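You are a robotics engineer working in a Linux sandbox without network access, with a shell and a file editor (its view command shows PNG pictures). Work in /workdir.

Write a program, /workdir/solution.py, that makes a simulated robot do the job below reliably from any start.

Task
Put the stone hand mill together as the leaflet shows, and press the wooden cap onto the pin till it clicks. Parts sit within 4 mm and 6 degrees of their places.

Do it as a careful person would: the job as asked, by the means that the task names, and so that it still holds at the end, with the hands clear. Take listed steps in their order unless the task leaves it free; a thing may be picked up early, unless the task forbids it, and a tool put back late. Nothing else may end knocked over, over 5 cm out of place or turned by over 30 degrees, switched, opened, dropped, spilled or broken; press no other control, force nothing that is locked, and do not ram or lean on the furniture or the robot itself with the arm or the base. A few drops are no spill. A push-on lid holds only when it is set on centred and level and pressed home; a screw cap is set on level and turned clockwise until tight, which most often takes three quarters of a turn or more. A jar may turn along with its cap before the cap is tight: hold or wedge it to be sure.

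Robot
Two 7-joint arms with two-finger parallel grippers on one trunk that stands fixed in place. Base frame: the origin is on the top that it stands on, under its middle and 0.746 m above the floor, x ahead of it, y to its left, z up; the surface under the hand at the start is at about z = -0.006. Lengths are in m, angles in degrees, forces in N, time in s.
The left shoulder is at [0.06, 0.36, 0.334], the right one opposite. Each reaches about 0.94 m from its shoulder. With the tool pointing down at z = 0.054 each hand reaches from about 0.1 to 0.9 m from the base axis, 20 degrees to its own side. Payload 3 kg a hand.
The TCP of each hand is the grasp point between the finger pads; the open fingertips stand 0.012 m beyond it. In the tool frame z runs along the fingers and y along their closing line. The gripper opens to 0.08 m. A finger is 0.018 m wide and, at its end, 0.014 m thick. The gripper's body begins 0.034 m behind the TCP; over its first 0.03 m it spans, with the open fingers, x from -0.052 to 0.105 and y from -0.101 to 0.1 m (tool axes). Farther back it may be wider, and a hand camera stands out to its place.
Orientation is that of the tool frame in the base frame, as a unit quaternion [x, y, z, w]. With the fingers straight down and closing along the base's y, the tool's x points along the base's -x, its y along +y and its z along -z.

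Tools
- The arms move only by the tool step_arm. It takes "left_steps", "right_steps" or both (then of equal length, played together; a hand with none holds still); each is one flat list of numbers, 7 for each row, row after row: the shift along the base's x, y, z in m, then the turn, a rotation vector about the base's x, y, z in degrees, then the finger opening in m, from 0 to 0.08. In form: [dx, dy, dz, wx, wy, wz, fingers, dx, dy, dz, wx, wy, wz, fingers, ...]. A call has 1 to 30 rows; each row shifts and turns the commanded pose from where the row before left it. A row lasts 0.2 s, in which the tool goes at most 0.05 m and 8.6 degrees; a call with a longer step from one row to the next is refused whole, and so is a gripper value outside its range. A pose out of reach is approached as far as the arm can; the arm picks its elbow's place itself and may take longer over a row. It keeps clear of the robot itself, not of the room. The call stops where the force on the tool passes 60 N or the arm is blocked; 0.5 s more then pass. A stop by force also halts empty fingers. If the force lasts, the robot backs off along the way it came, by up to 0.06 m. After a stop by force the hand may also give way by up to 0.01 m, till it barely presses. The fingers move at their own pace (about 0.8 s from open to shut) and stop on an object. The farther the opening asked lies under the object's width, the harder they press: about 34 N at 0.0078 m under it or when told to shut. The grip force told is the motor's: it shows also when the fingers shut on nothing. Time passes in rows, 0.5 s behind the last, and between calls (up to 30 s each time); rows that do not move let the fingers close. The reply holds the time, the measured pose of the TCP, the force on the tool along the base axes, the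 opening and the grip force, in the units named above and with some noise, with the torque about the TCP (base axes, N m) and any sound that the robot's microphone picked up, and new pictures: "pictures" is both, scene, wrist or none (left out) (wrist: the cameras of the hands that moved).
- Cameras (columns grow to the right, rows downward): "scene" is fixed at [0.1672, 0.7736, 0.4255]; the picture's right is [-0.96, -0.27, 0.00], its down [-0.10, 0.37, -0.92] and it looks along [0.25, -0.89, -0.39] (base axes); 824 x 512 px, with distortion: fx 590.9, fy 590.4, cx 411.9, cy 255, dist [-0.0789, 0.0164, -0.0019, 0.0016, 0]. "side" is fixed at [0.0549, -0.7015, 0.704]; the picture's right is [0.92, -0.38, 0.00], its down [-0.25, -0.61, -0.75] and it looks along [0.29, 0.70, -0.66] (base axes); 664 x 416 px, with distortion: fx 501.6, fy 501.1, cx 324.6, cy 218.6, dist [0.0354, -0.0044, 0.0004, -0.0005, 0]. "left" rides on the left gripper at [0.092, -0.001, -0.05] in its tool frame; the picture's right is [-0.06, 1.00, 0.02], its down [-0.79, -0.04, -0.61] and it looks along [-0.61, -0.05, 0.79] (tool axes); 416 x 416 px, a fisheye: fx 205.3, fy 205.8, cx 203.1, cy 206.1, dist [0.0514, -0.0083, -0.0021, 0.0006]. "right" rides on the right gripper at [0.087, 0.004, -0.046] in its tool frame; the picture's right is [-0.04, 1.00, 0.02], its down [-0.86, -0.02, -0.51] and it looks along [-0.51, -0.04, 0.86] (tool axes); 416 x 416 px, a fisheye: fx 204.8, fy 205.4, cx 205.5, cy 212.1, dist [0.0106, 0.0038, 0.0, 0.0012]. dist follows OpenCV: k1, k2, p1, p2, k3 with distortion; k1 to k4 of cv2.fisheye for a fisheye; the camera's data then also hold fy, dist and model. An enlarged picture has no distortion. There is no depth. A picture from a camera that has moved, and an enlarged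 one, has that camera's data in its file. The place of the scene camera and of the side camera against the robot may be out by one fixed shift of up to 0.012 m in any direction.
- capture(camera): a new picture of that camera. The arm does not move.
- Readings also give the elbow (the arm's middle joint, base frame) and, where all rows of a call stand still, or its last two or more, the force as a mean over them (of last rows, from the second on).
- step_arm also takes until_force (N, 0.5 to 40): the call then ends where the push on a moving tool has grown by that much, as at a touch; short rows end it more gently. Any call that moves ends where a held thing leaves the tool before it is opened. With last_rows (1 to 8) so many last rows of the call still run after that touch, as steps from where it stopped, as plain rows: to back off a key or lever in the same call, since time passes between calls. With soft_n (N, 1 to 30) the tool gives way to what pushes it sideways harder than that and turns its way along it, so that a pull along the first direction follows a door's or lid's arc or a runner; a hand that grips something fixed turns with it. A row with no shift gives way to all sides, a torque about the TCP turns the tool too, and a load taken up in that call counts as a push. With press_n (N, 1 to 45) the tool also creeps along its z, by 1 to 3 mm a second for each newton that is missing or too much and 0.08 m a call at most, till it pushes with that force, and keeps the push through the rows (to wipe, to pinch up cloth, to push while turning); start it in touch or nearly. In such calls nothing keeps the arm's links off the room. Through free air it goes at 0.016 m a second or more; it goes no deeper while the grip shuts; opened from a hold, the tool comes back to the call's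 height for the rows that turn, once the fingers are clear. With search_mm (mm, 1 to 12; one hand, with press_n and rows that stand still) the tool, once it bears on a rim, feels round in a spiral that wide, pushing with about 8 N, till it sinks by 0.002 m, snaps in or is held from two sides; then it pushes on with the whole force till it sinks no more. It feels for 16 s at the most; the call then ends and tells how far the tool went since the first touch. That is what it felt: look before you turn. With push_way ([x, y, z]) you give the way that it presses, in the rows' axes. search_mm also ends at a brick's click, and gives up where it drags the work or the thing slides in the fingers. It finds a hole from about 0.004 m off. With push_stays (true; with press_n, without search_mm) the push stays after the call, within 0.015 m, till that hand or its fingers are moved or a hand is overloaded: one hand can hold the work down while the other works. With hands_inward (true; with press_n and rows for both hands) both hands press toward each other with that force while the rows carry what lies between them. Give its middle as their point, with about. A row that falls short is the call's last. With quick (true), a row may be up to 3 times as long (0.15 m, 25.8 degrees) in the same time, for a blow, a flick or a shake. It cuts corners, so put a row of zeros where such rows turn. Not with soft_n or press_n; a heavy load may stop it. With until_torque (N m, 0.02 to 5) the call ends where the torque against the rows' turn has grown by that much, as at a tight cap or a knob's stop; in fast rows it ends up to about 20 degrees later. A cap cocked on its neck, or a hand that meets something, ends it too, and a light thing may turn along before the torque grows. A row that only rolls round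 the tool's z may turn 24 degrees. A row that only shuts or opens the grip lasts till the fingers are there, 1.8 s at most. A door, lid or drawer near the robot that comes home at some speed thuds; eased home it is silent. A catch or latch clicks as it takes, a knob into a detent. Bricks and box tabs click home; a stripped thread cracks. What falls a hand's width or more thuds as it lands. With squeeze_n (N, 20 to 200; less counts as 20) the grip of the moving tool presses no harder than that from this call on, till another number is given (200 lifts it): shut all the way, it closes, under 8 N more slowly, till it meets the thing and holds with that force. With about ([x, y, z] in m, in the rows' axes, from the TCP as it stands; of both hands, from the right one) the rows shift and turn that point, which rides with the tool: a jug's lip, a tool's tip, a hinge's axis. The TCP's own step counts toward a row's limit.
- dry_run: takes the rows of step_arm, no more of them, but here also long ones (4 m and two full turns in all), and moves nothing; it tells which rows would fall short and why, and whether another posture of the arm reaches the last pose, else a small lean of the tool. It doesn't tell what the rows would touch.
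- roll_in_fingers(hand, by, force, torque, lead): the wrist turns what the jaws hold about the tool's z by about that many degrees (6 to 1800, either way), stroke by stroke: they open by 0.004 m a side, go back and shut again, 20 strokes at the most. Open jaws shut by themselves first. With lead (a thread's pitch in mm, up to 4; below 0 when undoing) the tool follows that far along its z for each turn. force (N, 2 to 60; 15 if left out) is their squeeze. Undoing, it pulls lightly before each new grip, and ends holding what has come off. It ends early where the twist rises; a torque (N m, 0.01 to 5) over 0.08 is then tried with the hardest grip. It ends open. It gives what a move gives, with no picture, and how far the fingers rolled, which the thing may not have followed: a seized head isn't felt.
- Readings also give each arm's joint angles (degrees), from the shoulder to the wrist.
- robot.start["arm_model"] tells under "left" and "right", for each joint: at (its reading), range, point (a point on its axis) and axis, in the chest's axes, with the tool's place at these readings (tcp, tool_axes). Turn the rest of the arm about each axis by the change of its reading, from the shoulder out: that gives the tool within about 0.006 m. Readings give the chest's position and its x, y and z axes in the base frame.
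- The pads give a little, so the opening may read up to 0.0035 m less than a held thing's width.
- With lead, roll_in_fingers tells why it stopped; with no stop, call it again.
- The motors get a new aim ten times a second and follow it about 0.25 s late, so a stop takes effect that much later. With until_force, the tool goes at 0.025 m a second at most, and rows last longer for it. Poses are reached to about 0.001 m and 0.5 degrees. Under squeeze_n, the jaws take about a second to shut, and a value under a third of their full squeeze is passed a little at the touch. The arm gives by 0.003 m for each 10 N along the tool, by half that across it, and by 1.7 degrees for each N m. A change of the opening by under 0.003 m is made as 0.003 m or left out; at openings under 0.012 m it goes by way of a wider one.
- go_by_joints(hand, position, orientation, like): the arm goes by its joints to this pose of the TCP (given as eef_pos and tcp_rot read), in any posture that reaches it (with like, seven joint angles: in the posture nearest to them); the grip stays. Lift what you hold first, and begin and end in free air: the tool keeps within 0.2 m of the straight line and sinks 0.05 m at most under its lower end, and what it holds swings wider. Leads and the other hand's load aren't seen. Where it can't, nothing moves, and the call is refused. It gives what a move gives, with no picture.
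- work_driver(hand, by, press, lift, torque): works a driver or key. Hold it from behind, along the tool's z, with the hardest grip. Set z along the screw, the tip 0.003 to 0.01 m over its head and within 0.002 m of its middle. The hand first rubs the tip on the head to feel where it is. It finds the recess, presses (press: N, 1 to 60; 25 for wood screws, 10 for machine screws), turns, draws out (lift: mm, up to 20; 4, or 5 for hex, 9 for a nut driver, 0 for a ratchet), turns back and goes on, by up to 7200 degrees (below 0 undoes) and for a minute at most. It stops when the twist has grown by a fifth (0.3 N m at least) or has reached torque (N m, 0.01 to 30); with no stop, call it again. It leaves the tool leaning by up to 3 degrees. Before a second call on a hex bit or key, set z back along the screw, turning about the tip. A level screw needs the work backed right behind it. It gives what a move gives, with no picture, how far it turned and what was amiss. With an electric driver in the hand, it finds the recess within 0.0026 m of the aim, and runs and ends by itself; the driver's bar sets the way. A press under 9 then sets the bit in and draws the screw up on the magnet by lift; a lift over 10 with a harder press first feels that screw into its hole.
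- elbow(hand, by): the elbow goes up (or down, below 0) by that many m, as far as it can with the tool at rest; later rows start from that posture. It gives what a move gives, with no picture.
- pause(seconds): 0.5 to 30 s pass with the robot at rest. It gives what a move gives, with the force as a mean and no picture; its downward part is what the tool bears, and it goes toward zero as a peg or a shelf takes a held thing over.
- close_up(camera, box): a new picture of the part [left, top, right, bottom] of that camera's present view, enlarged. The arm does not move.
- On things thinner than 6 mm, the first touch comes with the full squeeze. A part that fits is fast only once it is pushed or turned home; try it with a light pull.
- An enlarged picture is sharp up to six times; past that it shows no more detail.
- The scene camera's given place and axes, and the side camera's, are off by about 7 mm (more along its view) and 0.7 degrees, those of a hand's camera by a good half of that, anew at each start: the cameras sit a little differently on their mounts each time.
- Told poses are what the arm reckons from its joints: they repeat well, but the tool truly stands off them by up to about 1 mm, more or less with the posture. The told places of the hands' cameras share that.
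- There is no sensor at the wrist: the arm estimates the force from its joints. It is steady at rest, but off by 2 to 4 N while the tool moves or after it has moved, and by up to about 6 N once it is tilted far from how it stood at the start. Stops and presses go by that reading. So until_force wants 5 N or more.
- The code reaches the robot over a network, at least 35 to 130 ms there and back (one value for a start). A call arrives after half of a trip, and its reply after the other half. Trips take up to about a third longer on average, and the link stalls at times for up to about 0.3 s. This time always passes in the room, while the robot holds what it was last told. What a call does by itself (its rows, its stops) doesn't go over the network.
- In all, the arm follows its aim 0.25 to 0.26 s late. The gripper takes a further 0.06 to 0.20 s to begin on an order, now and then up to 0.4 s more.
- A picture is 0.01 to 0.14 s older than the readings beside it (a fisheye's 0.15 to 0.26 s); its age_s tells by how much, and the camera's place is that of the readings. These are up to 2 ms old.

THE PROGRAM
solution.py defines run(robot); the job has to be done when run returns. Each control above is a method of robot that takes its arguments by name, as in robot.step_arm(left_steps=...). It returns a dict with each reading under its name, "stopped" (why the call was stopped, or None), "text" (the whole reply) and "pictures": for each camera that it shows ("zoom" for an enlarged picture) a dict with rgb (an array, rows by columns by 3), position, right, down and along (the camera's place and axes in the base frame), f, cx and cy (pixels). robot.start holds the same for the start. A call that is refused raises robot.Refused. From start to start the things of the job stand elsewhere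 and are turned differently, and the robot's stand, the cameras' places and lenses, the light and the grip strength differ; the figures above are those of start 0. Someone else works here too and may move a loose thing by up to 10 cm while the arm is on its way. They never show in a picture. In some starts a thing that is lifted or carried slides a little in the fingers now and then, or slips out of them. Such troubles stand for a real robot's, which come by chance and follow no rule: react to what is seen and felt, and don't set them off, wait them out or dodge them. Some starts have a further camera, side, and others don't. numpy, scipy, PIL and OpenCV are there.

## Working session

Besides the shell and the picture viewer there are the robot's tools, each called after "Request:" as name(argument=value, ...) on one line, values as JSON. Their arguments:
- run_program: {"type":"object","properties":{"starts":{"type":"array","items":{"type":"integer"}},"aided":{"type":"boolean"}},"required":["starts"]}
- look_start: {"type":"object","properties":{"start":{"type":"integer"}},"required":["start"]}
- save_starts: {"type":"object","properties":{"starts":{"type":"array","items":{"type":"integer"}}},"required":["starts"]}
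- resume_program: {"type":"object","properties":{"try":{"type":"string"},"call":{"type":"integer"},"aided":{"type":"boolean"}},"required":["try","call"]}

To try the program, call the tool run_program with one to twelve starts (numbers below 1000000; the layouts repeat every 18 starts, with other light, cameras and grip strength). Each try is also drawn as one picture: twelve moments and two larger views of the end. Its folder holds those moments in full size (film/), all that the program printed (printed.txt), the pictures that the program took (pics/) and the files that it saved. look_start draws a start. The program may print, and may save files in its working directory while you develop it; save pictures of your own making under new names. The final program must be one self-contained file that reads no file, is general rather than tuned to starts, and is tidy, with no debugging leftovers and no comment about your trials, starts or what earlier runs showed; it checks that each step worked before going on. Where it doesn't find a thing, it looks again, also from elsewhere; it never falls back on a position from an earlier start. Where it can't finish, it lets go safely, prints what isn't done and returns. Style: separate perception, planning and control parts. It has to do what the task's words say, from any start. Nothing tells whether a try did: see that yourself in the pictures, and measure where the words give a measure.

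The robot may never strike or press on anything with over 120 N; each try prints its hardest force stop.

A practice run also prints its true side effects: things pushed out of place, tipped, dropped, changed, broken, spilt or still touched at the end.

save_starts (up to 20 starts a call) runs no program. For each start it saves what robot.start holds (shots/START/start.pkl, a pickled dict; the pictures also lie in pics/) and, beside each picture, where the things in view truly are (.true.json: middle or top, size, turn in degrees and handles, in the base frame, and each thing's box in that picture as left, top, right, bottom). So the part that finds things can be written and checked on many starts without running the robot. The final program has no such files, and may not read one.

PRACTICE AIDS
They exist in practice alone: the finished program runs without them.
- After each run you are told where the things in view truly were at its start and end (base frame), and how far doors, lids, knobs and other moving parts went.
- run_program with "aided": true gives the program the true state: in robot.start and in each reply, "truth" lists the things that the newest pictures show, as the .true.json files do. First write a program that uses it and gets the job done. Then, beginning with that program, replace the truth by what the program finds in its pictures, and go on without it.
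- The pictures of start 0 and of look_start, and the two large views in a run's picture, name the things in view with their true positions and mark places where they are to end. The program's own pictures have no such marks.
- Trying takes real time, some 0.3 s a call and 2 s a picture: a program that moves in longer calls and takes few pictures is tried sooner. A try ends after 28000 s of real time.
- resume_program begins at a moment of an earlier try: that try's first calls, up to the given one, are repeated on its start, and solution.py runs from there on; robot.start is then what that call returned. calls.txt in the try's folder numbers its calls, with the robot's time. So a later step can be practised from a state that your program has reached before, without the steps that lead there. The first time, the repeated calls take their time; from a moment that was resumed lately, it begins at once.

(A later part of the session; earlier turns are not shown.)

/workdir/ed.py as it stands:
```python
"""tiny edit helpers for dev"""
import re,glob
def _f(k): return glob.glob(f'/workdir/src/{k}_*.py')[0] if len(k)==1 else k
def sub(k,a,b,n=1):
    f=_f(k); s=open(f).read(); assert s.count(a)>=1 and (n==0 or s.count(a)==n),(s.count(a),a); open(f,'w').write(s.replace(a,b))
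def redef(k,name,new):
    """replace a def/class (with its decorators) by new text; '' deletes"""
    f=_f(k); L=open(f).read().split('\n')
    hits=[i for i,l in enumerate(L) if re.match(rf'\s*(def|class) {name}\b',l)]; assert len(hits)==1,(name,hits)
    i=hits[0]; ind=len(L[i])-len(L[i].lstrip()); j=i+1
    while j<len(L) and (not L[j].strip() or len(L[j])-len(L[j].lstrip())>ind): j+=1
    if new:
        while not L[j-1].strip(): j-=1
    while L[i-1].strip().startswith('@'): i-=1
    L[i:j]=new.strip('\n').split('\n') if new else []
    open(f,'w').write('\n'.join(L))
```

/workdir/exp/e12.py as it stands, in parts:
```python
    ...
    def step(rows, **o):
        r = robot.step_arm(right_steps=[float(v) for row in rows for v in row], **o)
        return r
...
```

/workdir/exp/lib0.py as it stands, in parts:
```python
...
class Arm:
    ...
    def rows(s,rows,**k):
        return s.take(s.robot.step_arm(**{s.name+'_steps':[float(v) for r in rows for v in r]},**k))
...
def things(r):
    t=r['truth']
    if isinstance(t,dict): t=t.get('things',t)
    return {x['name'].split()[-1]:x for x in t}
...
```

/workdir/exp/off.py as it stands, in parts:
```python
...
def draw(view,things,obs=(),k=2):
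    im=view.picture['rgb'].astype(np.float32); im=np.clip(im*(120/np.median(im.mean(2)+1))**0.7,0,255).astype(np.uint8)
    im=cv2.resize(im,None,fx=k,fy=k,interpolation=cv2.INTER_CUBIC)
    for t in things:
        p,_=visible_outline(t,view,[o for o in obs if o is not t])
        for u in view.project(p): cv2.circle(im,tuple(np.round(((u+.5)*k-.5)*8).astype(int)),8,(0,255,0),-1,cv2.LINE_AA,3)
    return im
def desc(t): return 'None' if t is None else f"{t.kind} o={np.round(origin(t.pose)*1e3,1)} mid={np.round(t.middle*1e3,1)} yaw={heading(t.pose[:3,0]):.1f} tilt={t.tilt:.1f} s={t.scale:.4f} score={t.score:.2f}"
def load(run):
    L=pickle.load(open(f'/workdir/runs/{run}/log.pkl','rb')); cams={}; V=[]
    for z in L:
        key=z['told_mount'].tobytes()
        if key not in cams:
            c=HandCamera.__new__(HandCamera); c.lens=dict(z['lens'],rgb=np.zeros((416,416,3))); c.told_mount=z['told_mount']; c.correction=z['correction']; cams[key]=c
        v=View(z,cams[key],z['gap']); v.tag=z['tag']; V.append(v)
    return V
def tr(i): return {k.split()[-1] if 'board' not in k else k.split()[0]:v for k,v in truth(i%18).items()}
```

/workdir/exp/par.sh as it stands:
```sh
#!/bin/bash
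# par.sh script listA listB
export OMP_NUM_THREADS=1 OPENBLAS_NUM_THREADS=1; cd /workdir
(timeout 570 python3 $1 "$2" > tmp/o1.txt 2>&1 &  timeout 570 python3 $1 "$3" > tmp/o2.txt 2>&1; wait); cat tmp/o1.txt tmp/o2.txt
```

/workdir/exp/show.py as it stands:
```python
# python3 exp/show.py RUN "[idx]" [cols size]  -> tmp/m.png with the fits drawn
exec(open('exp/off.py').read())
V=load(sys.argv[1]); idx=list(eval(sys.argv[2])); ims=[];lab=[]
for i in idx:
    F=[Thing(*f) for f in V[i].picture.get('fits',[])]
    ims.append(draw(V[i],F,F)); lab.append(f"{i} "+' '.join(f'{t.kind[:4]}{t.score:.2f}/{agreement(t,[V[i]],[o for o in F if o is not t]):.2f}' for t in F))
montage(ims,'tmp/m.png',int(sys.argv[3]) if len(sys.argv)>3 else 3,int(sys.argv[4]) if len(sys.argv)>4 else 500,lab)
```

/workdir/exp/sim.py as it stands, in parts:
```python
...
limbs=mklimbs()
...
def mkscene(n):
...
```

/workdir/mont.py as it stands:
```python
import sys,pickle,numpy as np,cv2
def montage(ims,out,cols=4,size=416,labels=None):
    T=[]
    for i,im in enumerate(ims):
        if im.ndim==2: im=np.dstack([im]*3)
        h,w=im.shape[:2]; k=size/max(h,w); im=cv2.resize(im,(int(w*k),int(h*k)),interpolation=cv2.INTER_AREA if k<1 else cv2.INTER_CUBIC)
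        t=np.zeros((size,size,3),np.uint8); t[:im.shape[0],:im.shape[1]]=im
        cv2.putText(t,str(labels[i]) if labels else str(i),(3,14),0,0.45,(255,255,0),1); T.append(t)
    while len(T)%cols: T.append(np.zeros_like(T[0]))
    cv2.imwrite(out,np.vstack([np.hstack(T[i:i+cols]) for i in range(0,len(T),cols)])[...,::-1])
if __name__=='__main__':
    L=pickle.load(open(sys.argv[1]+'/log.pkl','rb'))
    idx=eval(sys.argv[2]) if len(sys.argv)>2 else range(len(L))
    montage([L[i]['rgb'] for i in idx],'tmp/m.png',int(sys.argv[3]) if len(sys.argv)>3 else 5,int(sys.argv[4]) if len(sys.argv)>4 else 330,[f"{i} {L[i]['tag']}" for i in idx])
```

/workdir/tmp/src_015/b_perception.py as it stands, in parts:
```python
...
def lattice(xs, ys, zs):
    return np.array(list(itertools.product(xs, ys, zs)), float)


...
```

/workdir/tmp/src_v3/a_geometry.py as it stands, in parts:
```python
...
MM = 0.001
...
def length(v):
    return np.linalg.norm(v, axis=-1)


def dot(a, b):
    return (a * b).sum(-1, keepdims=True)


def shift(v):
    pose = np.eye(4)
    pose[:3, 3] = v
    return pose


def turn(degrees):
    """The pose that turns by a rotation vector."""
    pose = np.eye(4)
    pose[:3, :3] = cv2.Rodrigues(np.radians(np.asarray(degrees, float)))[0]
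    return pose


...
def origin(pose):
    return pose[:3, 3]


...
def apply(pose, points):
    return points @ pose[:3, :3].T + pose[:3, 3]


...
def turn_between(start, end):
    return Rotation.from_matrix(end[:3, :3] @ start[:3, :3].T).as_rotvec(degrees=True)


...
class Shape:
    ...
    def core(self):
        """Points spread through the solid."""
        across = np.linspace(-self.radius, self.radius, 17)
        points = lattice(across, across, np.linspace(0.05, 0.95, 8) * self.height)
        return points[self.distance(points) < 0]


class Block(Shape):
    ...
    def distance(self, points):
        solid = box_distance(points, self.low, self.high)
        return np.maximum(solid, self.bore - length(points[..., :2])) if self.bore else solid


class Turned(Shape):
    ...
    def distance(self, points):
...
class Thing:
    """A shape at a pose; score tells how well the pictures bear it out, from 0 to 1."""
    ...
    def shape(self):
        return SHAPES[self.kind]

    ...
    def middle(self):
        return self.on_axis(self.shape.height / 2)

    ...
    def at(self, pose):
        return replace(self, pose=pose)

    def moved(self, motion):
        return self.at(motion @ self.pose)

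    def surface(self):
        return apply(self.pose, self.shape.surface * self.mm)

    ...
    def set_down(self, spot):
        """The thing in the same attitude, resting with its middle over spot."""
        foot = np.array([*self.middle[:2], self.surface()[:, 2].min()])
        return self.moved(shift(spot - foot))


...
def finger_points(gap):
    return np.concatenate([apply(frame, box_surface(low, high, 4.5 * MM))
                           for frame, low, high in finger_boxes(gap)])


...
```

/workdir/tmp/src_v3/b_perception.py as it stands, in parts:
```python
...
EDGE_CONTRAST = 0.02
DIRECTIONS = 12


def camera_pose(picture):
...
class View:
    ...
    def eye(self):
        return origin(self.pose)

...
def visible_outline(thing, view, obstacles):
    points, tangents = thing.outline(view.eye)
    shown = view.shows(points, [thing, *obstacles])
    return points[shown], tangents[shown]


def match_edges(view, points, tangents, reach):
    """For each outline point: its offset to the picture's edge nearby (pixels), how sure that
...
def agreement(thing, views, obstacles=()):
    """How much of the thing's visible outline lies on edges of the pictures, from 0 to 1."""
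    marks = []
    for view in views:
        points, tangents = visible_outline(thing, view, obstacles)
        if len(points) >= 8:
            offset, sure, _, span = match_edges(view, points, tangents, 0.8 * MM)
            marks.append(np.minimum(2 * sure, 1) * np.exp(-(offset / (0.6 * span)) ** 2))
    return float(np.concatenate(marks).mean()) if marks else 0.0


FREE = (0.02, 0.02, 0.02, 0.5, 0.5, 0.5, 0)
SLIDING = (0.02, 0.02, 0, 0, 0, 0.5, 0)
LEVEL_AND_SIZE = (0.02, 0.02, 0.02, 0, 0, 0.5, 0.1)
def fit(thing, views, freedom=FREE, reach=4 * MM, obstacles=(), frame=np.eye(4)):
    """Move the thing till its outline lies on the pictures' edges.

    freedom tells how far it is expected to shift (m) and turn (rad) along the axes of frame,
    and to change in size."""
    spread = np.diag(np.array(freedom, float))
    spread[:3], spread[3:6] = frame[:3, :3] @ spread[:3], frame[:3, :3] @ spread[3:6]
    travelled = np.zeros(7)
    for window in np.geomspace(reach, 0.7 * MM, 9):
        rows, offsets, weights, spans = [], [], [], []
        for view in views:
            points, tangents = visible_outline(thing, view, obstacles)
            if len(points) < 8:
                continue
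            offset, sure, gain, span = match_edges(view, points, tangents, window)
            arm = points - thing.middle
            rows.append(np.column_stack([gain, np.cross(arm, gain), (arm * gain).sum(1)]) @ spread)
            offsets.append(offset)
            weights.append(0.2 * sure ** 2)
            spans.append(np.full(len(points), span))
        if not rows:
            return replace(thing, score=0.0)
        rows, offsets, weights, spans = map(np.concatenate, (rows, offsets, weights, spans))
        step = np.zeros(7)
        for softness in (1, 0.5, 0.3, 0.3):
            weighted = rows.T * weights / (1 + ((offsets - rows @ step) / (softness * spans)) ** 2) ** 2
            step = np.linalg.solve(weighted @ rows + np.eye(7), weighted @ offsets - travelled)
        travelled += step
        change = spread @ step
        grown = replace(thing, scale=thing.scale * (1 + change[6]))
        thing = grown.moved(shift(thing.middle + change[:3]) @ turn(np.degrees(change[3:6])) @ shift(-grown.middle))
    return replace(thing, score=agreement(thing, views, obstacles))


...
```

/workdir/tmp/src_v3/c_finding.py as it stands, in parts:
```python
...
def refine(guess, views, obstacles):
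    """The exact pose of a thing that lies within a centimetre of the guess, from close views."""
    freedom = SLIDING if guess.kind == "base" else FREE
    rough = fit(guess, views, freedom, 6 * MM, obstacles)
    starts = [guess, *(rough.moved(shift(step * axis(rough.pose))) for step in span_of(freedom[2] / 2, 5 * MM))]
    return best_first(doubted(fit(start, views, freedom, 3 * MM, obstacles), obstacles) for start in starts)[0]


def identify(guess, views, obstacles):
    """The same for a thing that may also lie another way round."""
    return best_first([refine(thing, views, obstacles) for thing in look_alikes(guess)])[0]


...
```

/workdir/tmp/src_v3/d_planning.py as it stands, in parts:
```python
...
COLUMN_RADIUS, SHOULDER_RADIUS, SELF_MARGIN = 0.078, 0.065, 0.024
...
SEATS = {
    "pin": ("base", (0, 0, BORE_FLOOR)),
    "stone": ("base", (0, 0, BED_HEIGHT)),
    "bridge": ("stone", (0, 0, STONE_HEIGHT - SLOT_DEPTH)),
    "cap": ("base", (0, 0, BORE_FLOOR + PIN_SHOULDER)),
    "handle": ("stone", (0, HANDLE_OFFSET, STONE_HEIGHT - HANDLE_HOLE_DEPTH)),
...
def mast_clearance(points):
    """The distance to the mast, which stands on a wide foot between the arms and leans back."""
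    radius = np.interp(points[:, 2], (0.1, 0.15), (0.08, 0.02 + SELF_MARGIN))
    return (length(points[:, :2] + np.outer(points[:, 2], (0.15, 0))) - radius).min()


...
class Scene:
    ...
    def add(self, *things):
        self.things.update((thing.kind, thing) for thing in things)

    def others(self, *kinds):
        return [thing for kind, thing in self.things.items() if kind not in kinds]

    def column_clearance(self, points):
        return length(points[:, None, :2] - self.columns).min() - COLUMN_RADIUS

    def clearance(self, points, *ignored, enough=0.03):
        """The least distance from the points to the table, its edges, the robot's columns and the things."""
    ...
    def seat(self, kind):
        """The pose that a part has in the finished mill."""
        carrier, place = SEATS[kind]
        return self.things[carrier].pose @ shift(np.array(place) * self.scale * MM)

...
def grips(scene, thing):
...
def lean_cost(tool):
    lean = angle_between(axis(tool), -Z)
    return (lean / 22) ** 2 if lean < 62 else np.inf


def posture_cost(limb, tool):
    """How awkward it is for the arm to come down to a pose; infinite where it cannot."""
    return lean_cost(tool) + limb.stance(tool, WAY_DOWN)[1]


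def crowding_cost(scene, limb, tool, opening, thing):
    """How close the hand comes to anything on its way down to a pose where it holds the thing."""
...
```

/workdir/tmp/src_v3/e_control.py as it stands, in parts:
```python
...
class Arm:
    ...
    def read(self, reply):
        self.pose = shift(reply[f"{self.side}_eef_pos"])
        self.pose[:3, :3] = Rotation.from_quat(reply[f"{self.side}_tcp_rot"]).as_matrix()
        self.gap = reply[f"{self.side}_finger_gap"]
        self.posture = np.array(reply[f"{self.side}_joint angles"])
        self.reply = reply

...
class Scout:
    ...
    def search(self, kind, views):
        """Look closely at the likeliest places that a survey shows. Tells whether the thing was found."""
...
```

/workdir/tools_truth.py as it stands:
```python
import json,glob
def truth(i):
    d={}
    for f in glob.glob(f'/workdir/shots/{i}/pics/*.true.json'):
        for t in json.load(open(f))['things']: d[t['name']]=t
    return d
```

View /workdir/tmp/m.png

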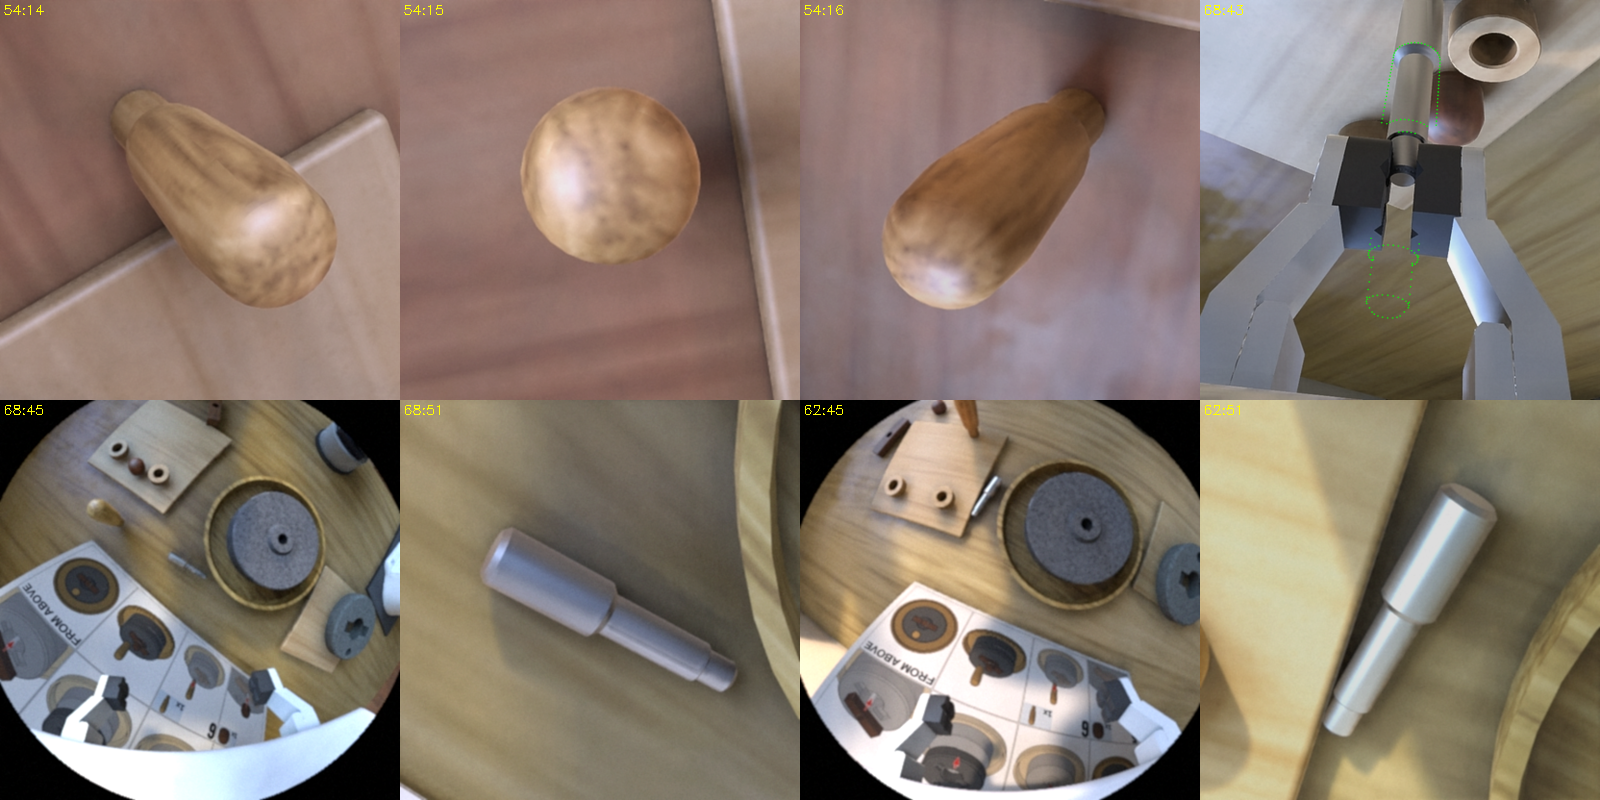

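```bash
cd /workdir && grep -E "identify.*q0.[4-9]|measure_base|refine|track|held|force|press_n" runs/029_start54/trace.txt | grep -v "err \[ *-\?0\.[0-9]* *-\?0\.[0-9]* *-\?0" | cut -c1-175 | head -50; cat > exp/k14.py <<'EOF'
exec(open('exp/off.py').read())
V=load('029_start54'); s=[v for v in V if 'fits' in v.picture][-1].picture['fits'][0][2]; print('scale',s)
for c in {id(v.camera):v.camera for v in V}.values(): print(origin(c.correction)*1e3,turn_between(np.eye(4),c.correction))
t=Thing('handle',np.eye(4),s); t=t.moved(shift(np.array([0.266,-0.3623,0.0397])-t.middle))
a=fit(t,V[14:17]); b=fit(a,V[14:17],(0.02,0.02,0.02,0.5,0.5,0.5,0.1)); print(desc(a),desc(b),[round(agreement(a,[v]),2) for v in V[14:17]])
for v in V[14:17]: print(desc(fit(a,[v],SLIDING)),v.picture.get('age_s'),v.picture['f'])
montage([draw(v,[a]) for v in V[14:17]],'tmp/m.png',3,560,['','',''])
EOF
python3 exp/k14.py
```

```text
[36s c32 p7]   measure_base base([260.8  -5.4  22.2] y-0 t0.0 q0.72) 2.6s
[87s c63 p16]   identify handle([ 266.  -362.3   39.7] y0 t1.1 q0.48) 1.5s
[167s c110 p28]   identify bridge([ 406.8 -367.5    1.8] y116 t0.3 q0.59) 3.4s
[188s c124 p31]   identify bridge([ 98.8 254.8 -14.6] y180 t77.4 q0.41) 2.8s
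[256s c161 p40]   identify pin([ 329.7 -196.2   36.9] y-0 t0.2 q0.59) 2.3s
[314s c203 p52]   identify cap([ 423.1 -250.4   -2.1] y0 t178.2 q0.66) 5.3s
[446s c290 p76]   identify stone([306.5 229.3  19.1] y144 t0.2 q0.65) 3.8s
[633s c410 p112]   identify handle([ 267.  -361.7   39.7] y-0 t1.2 q0.47) 1.8s
[687s c448 p122]   track pin([ 330.2 -195.6   36.9] y-6 t0.2 q0.88) 0.2s
[696s c452 p123]   track pin([ 330.3 -195.1   36.9] y-8 t0.2 q0.69) 0.2s
[702s c457 p124]   find_held pin([ 330.4 -196.3   65.5] y-8 t0.3 q0.82) 0.2s
[708s c462 p125]   track base([261.1  -4.8  22.2] y-0 t0.0 q0.76) 0.4s
[708s c464 p126]   find_held pin([269.5 -14.1  97. ] y-15 t0.1 q0.80) 0.2s
[736s c487 p132]   refine base([260.8  -4.9  22.2] y-0 t0.0 q0.73) 1.4s
[736s c487 p132]   refine pin([260.7  -4.7  59.4] y-15 t0.1 q0.77) 1.3s
[753s c495 p133]   track stone([304.9 228.7  19.1] y144 t0.2 q0.81) 0.3s
[759s c499 p134]   track stone([304.5 228.2  19.1] y145 t0.2 q0.72) 0.3s
[765s c506 p135]   find_held stone([303.2 227.6  51.6] y144 t1.0 q0.76) 0.3s
[773s c511 p136]   track base([261.1  -3.8  22.2] y-0 t0.0 q0.71) 0.4s
[773s c513 p137]   find_held stone([257.3  -3.2 120.9] y60 t0.2 q0.73) 0.3s
[801s c530 p140]   refine base([262.5  -5.6  22.2] y0 t0.0 q0.66) 1.5s
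[801s c530 p140]   refine stone([261.4  -5.   59.9] y60 t0.4 q0.66) 2.4s
[815s c537 p141]   track bridge([ 408.  -368.9    1.8] y116 t0.3 q0.81) 0.1s
[821s c541 p142]   track bridge([ 408.2 -369.     1.8] y116 t0.3 q0.76) 0.1s
[827s c547 p143]   find_held bridge([ 408.9 -368.5   32.5] y118 t0.5 q0.86) 0.1s
[835s c553 p144]   track stone([261.2  -5.   59.9] y60 t0.4 q0.75) 0.3s
[835s c555 p145]   track pin([261.4  -5.1  59.3] y0 t0.0 q0.90) 0.2s
[835s c557 p146]   find_held bridge([287.5  -5.3 115.8] y-120 t0.5 q0.86) 0.2s
[861s c573 p149]   refine base([262.3  -5.5  22.2] y0 t0.0 q0.71) 1.5s
[861s c573 p149]   refine bridge([262.   -5.6  73.4] y-120 t1.5 q0.65) 1.1s
[861s c573 p149]   refine stone([261.6  -5.2  59.9] y60 t0.2 q0.63) 2.6s
[876s c579 p150]   track cap([ 424.  -248.9   -2.1] y-9 t178.2 q0.82) 0.1s
[884s c583 p151]   track cap([ 424.5 -248.6   -2.1] y-11 t178.2 q0.60) 0.1s
[889s c588 p152]   find_held cap([ 421.8 -249.1   30.1] y-11 t176.7 q0.79) 0.1s
[897s c595 p153]   find_held cap([310.2 167.   34.4] y0 t179.9 q0.75) 0.1s
[920s c611 p156]   identify cap([306.6 163.3  14.5] y-0 t3.5 q0.62) 5.4s
[974s c645 p165]   identify cap([307.7 164.1  15. ] y1 t2.1 q0.85) 5.3s
[993s c653 p166]   track cap([306.4 164.9  15. ] y-13 t2.1 q0.86) 0.1s
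[1000s c655 p166]     r {'until_force': 8} ask [  0.    0.2 -29.6] err [ 0.3 -0.5 -1. ] z 20.0 F [ 0.9 -0.5  0.1] gap 37.2  
[1000s c657 p167]   track cap([306.2 164.6  15. ] y-26 t2.1 q0.82) 0.1s
[1006s c663 p168]   find_held cap([307.5 166.2  43.7] y-26 t2.0 q0.90) 0.1s
[1013s c668 p169]   track pin([261.2  -4.3  59.3] y0 t0.0 q0.94) 0.2s
[1013s c670 p170]   find_held cap([262.9  -5.8 117.6] y1 t0.2 q0.84) 0.2s
[1036s c692 p176]   refine base([262.5  -5.7  22.2] y0 t0.0 q0.74) 1.4s
[1036s c692 p176]   refine cap([262.   -4.6  95.1] y1 t0.7 q0.56) 0.9s
[1036s c692 p176]   refine bridge([261.8  -6.5  73.5] y-120 t1.6 q0.63) 1.0s
[1036s c692 p176]   refine stone([261.9  -5.3  60. ] y60 t0.2 q0.62) 2.5s
[1052s c696 p176]     r {'until_force': 8} ask [ -0.2  -0.  -20.2] err [ 1.1  0.7 12.3] z 118.2 F [ 0.4 -0.1  1.3] gap 0.0  heard: snap stopped in row 9 (right hand): force
[1071s c716 p182]   refine base([262.5  -5.5  22.2] y1 t0.0 q0.70) 1.4s
[1071s c716 p182]   refine cap([262.   -4.6  95.4] y1 t1.7 q0.56) 0.9s
scale 0.9799841256351318
[ 2.6386  1.9903 -6.4427] [ 0.033   0.7574 -0.8589]
[ 1.9431  0.4409 -1.3864] [ 0.0989  0.1865 -0.4367]
handle o=[ 265.7 -363.1   -5.4] mid=[ 266.  -362.3   39.7] yaw=0.1 tilt=1.1 s=0.9800 score=0.48 handle o=[ 265.6 -364.1   -3.2] mid=[ 265.9 -362.7   41. ] yaw=-0.2 tilt=1.9 s=0.9619 score=0.52 [0.53, 0.93, 0.22]
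handle o=[ 265.8 -363.3   -5.4] mid=[ 265.5 -362.5   39.7] yaw=47.5 tilt=1.1 s=0.9800 score=0.81 0.222 1004.6
handle o=[ 265.6 -363.    -5.4] mid=[ 266.  -362.2   39.7] yaw=-3.9 tilt=1.1 s=0.9800 score=0.95 0.207 1245.5
handle o=[ 266.5 -362.8   -5.4] mid=[ 267.1 -362.2   39.7] yaw=-26.6 tilt=1.1 s=0.9800 score=0.74 0.219 991.3
```

View /workdir/tmp/m.png

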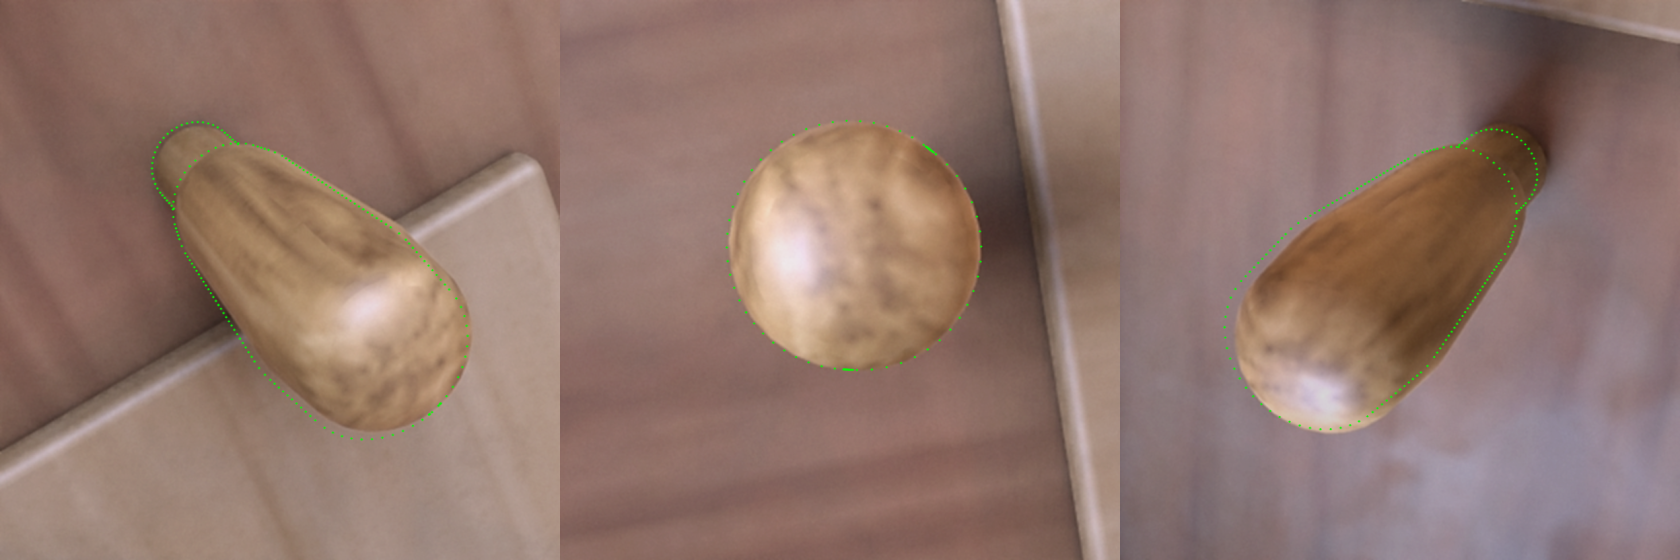

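```bash
cd /workdir && cat > /tmp/p.py <<'EOF'
exec(open('ed.py').read())
redef('b','agreement','''def agreement(thing, views, nudges, obstacles):
    """How much of the thing's visible outline lies on edges of the pictures, from 0 to 1."""
    marks = []
    for view, nudge in zip(views, nudges):
        points, tangents = visible_outline(thing, view, obstacles)
        if len(points) >= 8:
            offset, sure, _, span = match_edges(view, points + nudge, tangents, 0.8 * MM)
            marks.append(np.minimum(2 * sure, 1) * np.exp(-(offset / (0.6 * span)) ** 2))
    return float(np.concatenate(marks).mean()) if marks else 0.0
''')
sub('b','''    and to change in size."""
''','''    and to change in size. The arm's poses are a little off, so each of several views gets a nudge of its own."""
''')
sub('b','''    travelled = np.zeros(7)
''','''    slack = VIEW_SLACK * (len(views) > 1)
    travelled, nudges = np.zeros(7 + 3 * len(views)), np.zeros((len(views), 3))
''')
sub('b','''        for view in views:
            points, tangents = visible_outline(thing, view, obstacles)
            if len(points) < 8:
                continue
            offset, sure, gain, span = match_edges(view, points, tangents, window)
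            arm = points - thing.middle
            rows.append(np.column_stack([gain, np.cross(arm, gain), (arm * gain).sum(1)]) @ spread)
''','''        for view, nudge, own in zip(views, nudges, np.eye(len(views))):
            points, tangents = visible_outline(thing, view, obstacles)
            if len(points) < 8:
                continue
            offset, sure, gain, span = match_edges(view, points + nudge, tangents, window)
            arm = points - thing.middle
            rates = np.column_stack([gain, np.cross(arm, gain), dot(arm, gain)]) @ spread
            rows.append(np.column_stack([rates, np.kron(own, slack * gain)]))
''')
sub('b','''        step = np.zeros(7)
''','''        step = np.zeros_like(travelled)
''')
sub('b','weighted @ rows + np.eye(7)','weighted @ rows + np.eye(len(step))')
sub('b','''        change = spread @ step
''','''        change, nudges = spread @ step[:7], slack * travelled[7:].reshape(-1, 3)
''')
sub('b','agreement(thing, views, obstacles))','agreement(thing, views, nudges, obstacles))')
sub('b','''DIRECTIONS = 12
''','''DIRECTIONS = 12
VIEW_SLACK = 0.1 * MM
''')
EOF
python3 /tmp/p.py; sed -i 's/agreement(t,\[V\[i\]\],/agreement(t,[V[i]],[0],/' exp/show.py; cat > exp/k15.py <<'EOF'
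exec(open('exp/off.py').read())
import re
for run in eval(sys.argv[1]):
    V=load(run); s=[v for v in V if 'fits' in v.picture][-1].picture['fits'][0][2]; out=[]; n=0
    for l in open(f'runs/{run}/trace.txt'):
        m=re.search(r'p(\d+)\] +identify (\w+)\(\[(.*)\] y(\S+) t(\S+) q(\S+)\)',l)
        if not m or float(m[6])<0.24 or n>12: continue
        n+=1; i=int(m[1]); k=m[2]; t=Thing(k,turn(float(m[4])*Z)@turn(float(m[5])*(X if k=='bridge' and float(m[5])>16 else Y)),s); t=t.moved(shift(np.array(m[3].split(),float)*MM-t.middle))
        VIEW_SLACK=0; a=identify(t,V[i-2:i+1],[]); o=f"{k[:3]} {a.score:.2f}"
        for VIEW_SLACK in (0.1*MM,0.2*MM):
            b=refine(a,V[i-2:i+1],[]); o+=f" {b.score:.2f}"+(f"({(b.middle-a.middle)[2]*1e3:+.1f})" if a.score>0.45 else '')
        out.append(o)
    print(run[-2:],' | '.join(out),flush=True)
EOF
exp/par.sh exp/k15.py "['029_start%d'%i for i in (54,55,62,68)]" "['027_start%d'%i for i in (24,28,31,35)]"
```

```text
54 han 0.48 0.48(+0.0) 0.84(-0.3) | han 0.32 0.32 0.33 | han 0.24 0.27 0.27 | bri 0.59 0.59(+0.0) 0.46(+0.2) | bri 0.39 0.38 0.39 | bri 0.18 0.21 0.21 | pin 0.55 0.57(-0.8) 0.80(-1.0) | pin 0.27 0.27 0.27 | cap 0.65 0.74(+0.4) 0.81(+0.8) | cap 0.45 0.45 0.46 | cap 0.35 0.34 0.34 | cap 0.39 0.38 0.36 | sto 0.65 0.68(+0.1) 0.75(+0.3)
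55 sto 0.68 0.70(+0.1) 0.75(+0.2) | han 0.64 0.74(-0.1) 0.81(-0.1) | bri 0.83 0.84(+0.0) 0.86(+0.1) | pin 0.76 0.80(+0.2) 0.82(+0.3) | cap 0.77 0.81(-0.1) 0.85(-0.1) | han 0.80 0.81(-0.1) 0.83(-0.1)
62 han 0.87 0.90(-0.0) 0.91(-0.0) | bri 0.78 0.82(+0.0) 0.88(+0.0) | pin 0.74 0.81(+0.1) 0.82(+0.1) | cap 0.80 0.85(-0.3) 0.89(-0.5) | sto 0.71 0.73(+0.0) 0.79(+0.1) | pin 0.28 0.35 0.35 | pin 0.11 0.12 0.12 | pin 0.14 0.14 0.14 | pin 0.13 0.14 0.14 | pin 0.11 0.12 0.12 | pin 0.12 0.17 0.17 | pin 0.12 0.15 0.15 | pin 0.12 0.11 0.12
68 sto 0.79 0.81(+0.0) 0.82(+0.1) | han 0.86 0.88(+0.0) 0.89(+0.0) | bri 0.80 0.81(+0.0) 0.81(+0.0) | pin 0.79 0.85(-0.1) 0.85(-0.2) | cap 0.86 0.89(-0.1) 0.90(-0.2) | pin 0.75 0.78(-0.1) 0.80(-0.2) | pin 0.13 0.13 0.13 | pin 0.14 0.16 0.16 | pin 0.13 0.14 0.13 | pin 0.12 0.16 0.16 | pin 0.13 0.14 0.14 | pin 0.13 0.12 0.12 | pin 0.13 0.14 0.14
24 sto 0.71 0.73(+0.0) 0.76(+0.1) | han 0.86 0.87(+0.0) 0.87(+0.0) | bri 0.79 0.82(+0.3) 0.85(+0.6) | pin 0.73 0.83(+0.4) 0.84(+0.5) | cap 0.84 0.89(+0.0) 0.91(-0.0) | bri 0.83 0.83(+0.1) 0.84(+0.3) | bri 0.80 0.81(+0.0) 0.82(+0.2) | bri 0.23 0.26 0.26 | bri 0.90 0.91(+0.1) 0.91(+0.1)
28 han 0.79 0.80(-0.0) 0.85(-0.4) | bri 0.82 0.82(-0.0) 0.82(+0.0) | pin 0.75 0.78(+0.0) 0.78(-0.0) | cap 0.82 0.84(-0.1) 0.84(-0.1) | sto 0.75 0.77(-0.0) 0.79(-0.1) | han 0.75 0.75(+0.0) 0.76(+0.1) | han 0.54 0.54(+0.0) 0.54(+0.0)
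31 sto 0.67 0.70(+0.0) 0.75(+0.1) | han 0.84 0.87(+0.0) 0.88(+0.1) | bri 0.89 0.89(+0.0) 0.89(+0.1) | pin 0.83 0.83(+0.0) 0.84(+0.1) | cap 0.83 0.84(+0.0) 0.86(+0.0)
35 han 0.86 0.87(-0.0) 0.87(-0.0) | bri 0.86 0.87(+0.0) 0.88(+0.1) | pin 0.83 0.85(+0.0) 0.85(+0.0) | cap 0.85 0.85(+0.0) 0.85(-0.0) | sto 0.73 0.74(+0.0) 0.75(+0.0) | bri 0.91 0.93(-0.0) 0.94(-0.0) | bri 0.84 0.85(-0.0) 0.85(-0.0)
```

```bash
cd /workdir && sed -i 's/(0.1\*MM,0.2\*MM)/(0.3*MM,0.5*MM)/; s/n>12/n>10/' exp/k15.py; exp/par.sh exp/k15.py "['029_start%d'%i for i in (54,55,56,69)]" "['027_start%d'%i for i in (24,28,30,27)]"
```

```text
54 han 0.48 0.90(-0.3) 0.91(-0.3) | han 0.32 0.34 0.36 | han 0.24 0.27 0.27 | bri 0.59 0.73(+0.3) 0.82(+1.0) | bri 0.39 0.39 0.39 | bri 0.18 0.21 0.22 | pin 0.55 0.82(-1.0) 0.83(-1.1) | pin 0.27 0.27 0.28 | cap 0.65 0.87(+0.7) 0.89(+0.4) | cap 0.45 0.46 0.48 | cap 0.35 0.35 0.36
55 sto 0.68 0.77(+0.3) 0.79(+0.4) | han 0.64 0.82(-0.1) 0.82(-0.0) | bri 0.83 0.88(+0.1) 0.89(+0.2) | pin 0.76 0.82(+0.3) 0.82(+0.4) | cap 0.77 0.86(-0.2) 0.87(-0.5) | han 0.80 0.83(-0.2) 0.84(-0.2)
56 sto 0.71 0.79(+0.3) 0.80(+0.5) | han 0.81 0.89(+0.2) 0.89(+0.3) | bri 0.83 0.86(+0.2) 0.89(+0.6) | pin 0.87 0.87(+0.1) 0.87(+0.2) | cap 0.85 0.88(+0.0) 0.88(+0.0)
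69 han 0.88 0.90(-0.0) 0.90(-0.0) | bri 0.82 0.88(+0.2) 0.88(+0.2) | pin 0.87 0.90(-0.1) 0.90(-0.2) | cap 0.88 0.90(-0.2) 0.91(-0.5) | sto 0.68 0.76(+0.2) 0.76(+0.3)
24 sto 0.71 0.77(+0.1) 0.77(+0.2) | han 0.86 0.88(+0.0) 0.88(-0.0) | bri 0.79 0.86(+0.8) 0.85(+1.0) | pin 0.73 0.84(+0.5) 0.84(+0.6) | cap 0.84 0.92(-0.1) 0.92(-0.4) | bri 0.83 0.83(+0.4) 0.83(+0.6) | bri 0.80 0.83(+0.3) 0.84(+0.4) | bri 0.23 0.26 0.27 | bri 0.90 0.92(+0.3) 0.93(+0.6)
28 han 0.79 0.87(-0.5) 0.87(-0.5) | bri 0.82 0.82(+0.0) 0.83(+0.1) | pin 0.75 0.78(-0.1) 0.78(-0.2) | cap 0.82 0.84(-0.2) 0.85(-0.4) | sto 0.75 0.81(-0.2) 0.81(-0.2) | han 0.75 0.78(+0.1) 0.80(+0.0) | han 0.54 0.54(+0.0) 0.55(+0.1)
30 sto 0.76 0.77(+0.1) 0.77(+0.1) | han 0.90 0.93(+0.1) 0.93(+0.0) | bri 0.84 0.91(-0.1) 0.91(-0.1) | pin 0.77 0.84(-0.1) 0.84(-0.1) | cap 0.85 0.89(-0.4) 0.90(-0.8) | bri 0.90 0.90(+0.0) 0.90(+0.1) | han 0.90 0.92(-0.0) 0.92(-0.1)
27 sto 0.79 0.80(+0.1) 0.80(+0.1) | han 0.71 0.77(-0.0) 0.78(-0.1) | bri 0.86 0.88(+0.2) 0.89(+0.4) | pin 0.66 0.76(+0.1) 0.77(-0.1) | cap 0.80 0.89(-0.1) 0.90(-0.2) | bri 0.83 0.85(-0.2) 0.86(-0.2)
```

```bash
cd /workdir && sed -i 's/VIEW_SLACK = 0.1 \* MM/VIEW_SLACK = 0.3 * MM/' src/b_perception.py && cat > exp/k16.py <<'EOF'
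exec(open('exp/off.py').read())
for run in ['029_start%d'%i for i in (54,55,56,62,65,68,69,70)]:
    V=load(run); vs=[v for v in V[:12] if 'calibrate' in v.tag]; t=Thing(*vs[0].picture['fits'][-1]); b=fit(t,vs,LEVEL_AND_SIZE,2*MM)
    print(run[-2:],f"{t.scale:.4f} {b.scale:.4f} true {tr(int(run[-2:]))['base']['size'][0]/.21:.4f} z {t.middle[2]*1e3:.1f} {b.middle[2]*1e3:.1f} q {t.score:.2f} {b.score:.2f}")
EOF
python3 exp/k16.py
cat > exp/drop.py <<'EOF'
exec(open('exp/sim.py').read().split("if __name__")[0])
def dropped(n,kind,seed):
    rng=np.random.default_rng([n,seed]); sc=mkscene(n)
    for k in SEATS:
        if k==kind: break
        sc.add(sc.things[k].at(sc.seat(k)))
    t0=sc.things[kind]; base=sc.things['base']
    while True:
        tilt={'pin':[90],'handle':[86],'cap':[0,90,90,180],'bridge':[0]}[kind]
        R=turn(rng.uniform(0,360)*Z)@turn(rng.choice(tilt)*Y)@turn((kind=='bridge')*rng.choice([0,90])*X)
        p=t0.middle+rng.uniform(0,0.5)*(base.middle-t0.middle)+apply(turn(rng.uniform(0,360)*Z),X)*rng.uniform(0.02,0.13); p[2]=sc.table
        if length((p-base.middle)[:2])<0.085: continue
        t=t0.at(R); on=[b for b in sc.others() if b.kind in('rack','board') and b.distance(p+5*MM*Z)<0]
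        if on: p[2]+=10*on[0].mm
        steps=[(0,0)]+[(d,a) for d in np.arange(1,50,1.5) for a in range(0,360,30)]
        for d,a in steps:
            c=t.set_down(p+apply(turn(a*Z),X)*d*MM); S=np.concatenate([c.surface(),apply(c.pose,c.shape.core[::5]*c.mm)])
            if length((c.middle-base.middle)[:2])>0.09 and all(o.distance(S).min()>-0.3*MM for o in sc.others(kind) if length(o.middle-c.middle)<o.extent+c.extent) and sc.column_clearance(S)>0 and mast_clearance(S)>0: break
        else: continue
        sc.add(c); return sc,c
def anygrip(sc,t):
    for g in sorted(grips(sc,t),key=lambda g:g.cost+lean_cost(g.tool)):
        if g.cost+lean_cost(g.tool)>26: break
        if sc.clearance(apply(g.tool,finger_points(round(g.opening,3))),t.kind,enough=6*MM)<1*MM: continue
        for l in limbs.values():
            c=g.cost+posture_cost(l,g.tool)
            if c<26 and c+crowding_cost(sc,l,g.tool,g.opening,t)<28: return c
def plot(sc,t,extra=()):
    im=np.full((300,300,3),255,np.uint8); g=lattice(np.arange(300)[::-1]-150,np.arange(300)[::-1]-150,[0])*MM+[*t.middle[:2],sc.table]
    for h,c in ((5,220),(15,170),(27,140),(50,90)):
        for o in sc.others(t.kind): im.reshape(-1,3)[o.distance(g+h*sc.scale*MM*Z)<0]=c
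    im.reshape(-1,3)[length(g[:,None,:2]-sc.columns).min(1)<COLUMN_RADIUS]=(0,0,200)
    for P,c in [(t.surface(),(255,0,0)),*extra]:
        for p in P: cv2.circle(im,(int(150-(p[1]-t.middle[1])*1e3),int(150-(p[0]-t.middle[0])*1e3)),1,c,-1)
    return im
if __name__=='__main__':
    kind,seeds=eval(sys.argv[1]); bad=[]; tot=0; t0=time.time()
    for seed in seeds:
        for n in range(18):
            sc,t=dropped(n,kind,seed); tot+=1
            if anygrip(sc,t) is None: bad.append((f'{n}/{seed}',plot(sc,t)))
    print(kind,len(bad),'of',tot,[b[0] for b in bad],round(time.time()-t0))
    if bad: montage([b[1] for b in bad[:28]],f'tmp/drop_{kind}.png',7,220,[b[0] for b in bad[:28]])
EOF
exp/par.sh exp/drop.py "'pin',range(4)" "'handle',range(4)"
```

```text
54 0.9800 0.9799 true 0.9810 z 22.2 22.2 q 0.72 0.74
55 0.9923 0.9926 true 0.9952 z 28.5 28.4 q 0.69 0.70
56 1.0701 1.0703 true 1.0762 z 24.0 24.0 q 0.77 0.78
62 1.0712 1.0712 true 1.0714 z 22.9 22.9 q 0.66 0.67
65 1.0257 1.0255 true 1.0286 z 23.8 23.7 q 0.72 0.76
68 0.9828 0.9828 true 0.9810 z 20.3 20.3 q 0.80 0.80
69 0.9289 0.9287 true 0.9286 z 19.3 19.3 q 0.71 0.76
70 0.9944 0.9944 true 0.9952 z 23.0 23.0 q 0.73 0.73
pin 26 of 72 ['2/0', '3/0', '9/0', '12/0', '14/0', '16/0', '0/1', '1/1', '5/1', '7/1', '11/1', '13/1', '15/1', '17/1', '0/2', '1/2', '10/2', '13/2', '14/2', '17/2', '5/3', '8/3', '11/3', '12/3', '16/3', '17/3'] 33
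handle 13 of 72 ['1/0', '3/0', '5/0', '14/0', '5/1', '11/1', '14/1', '17/1', '2/2', '14/2', '1/3', '5/3', '8/3'] 30
```

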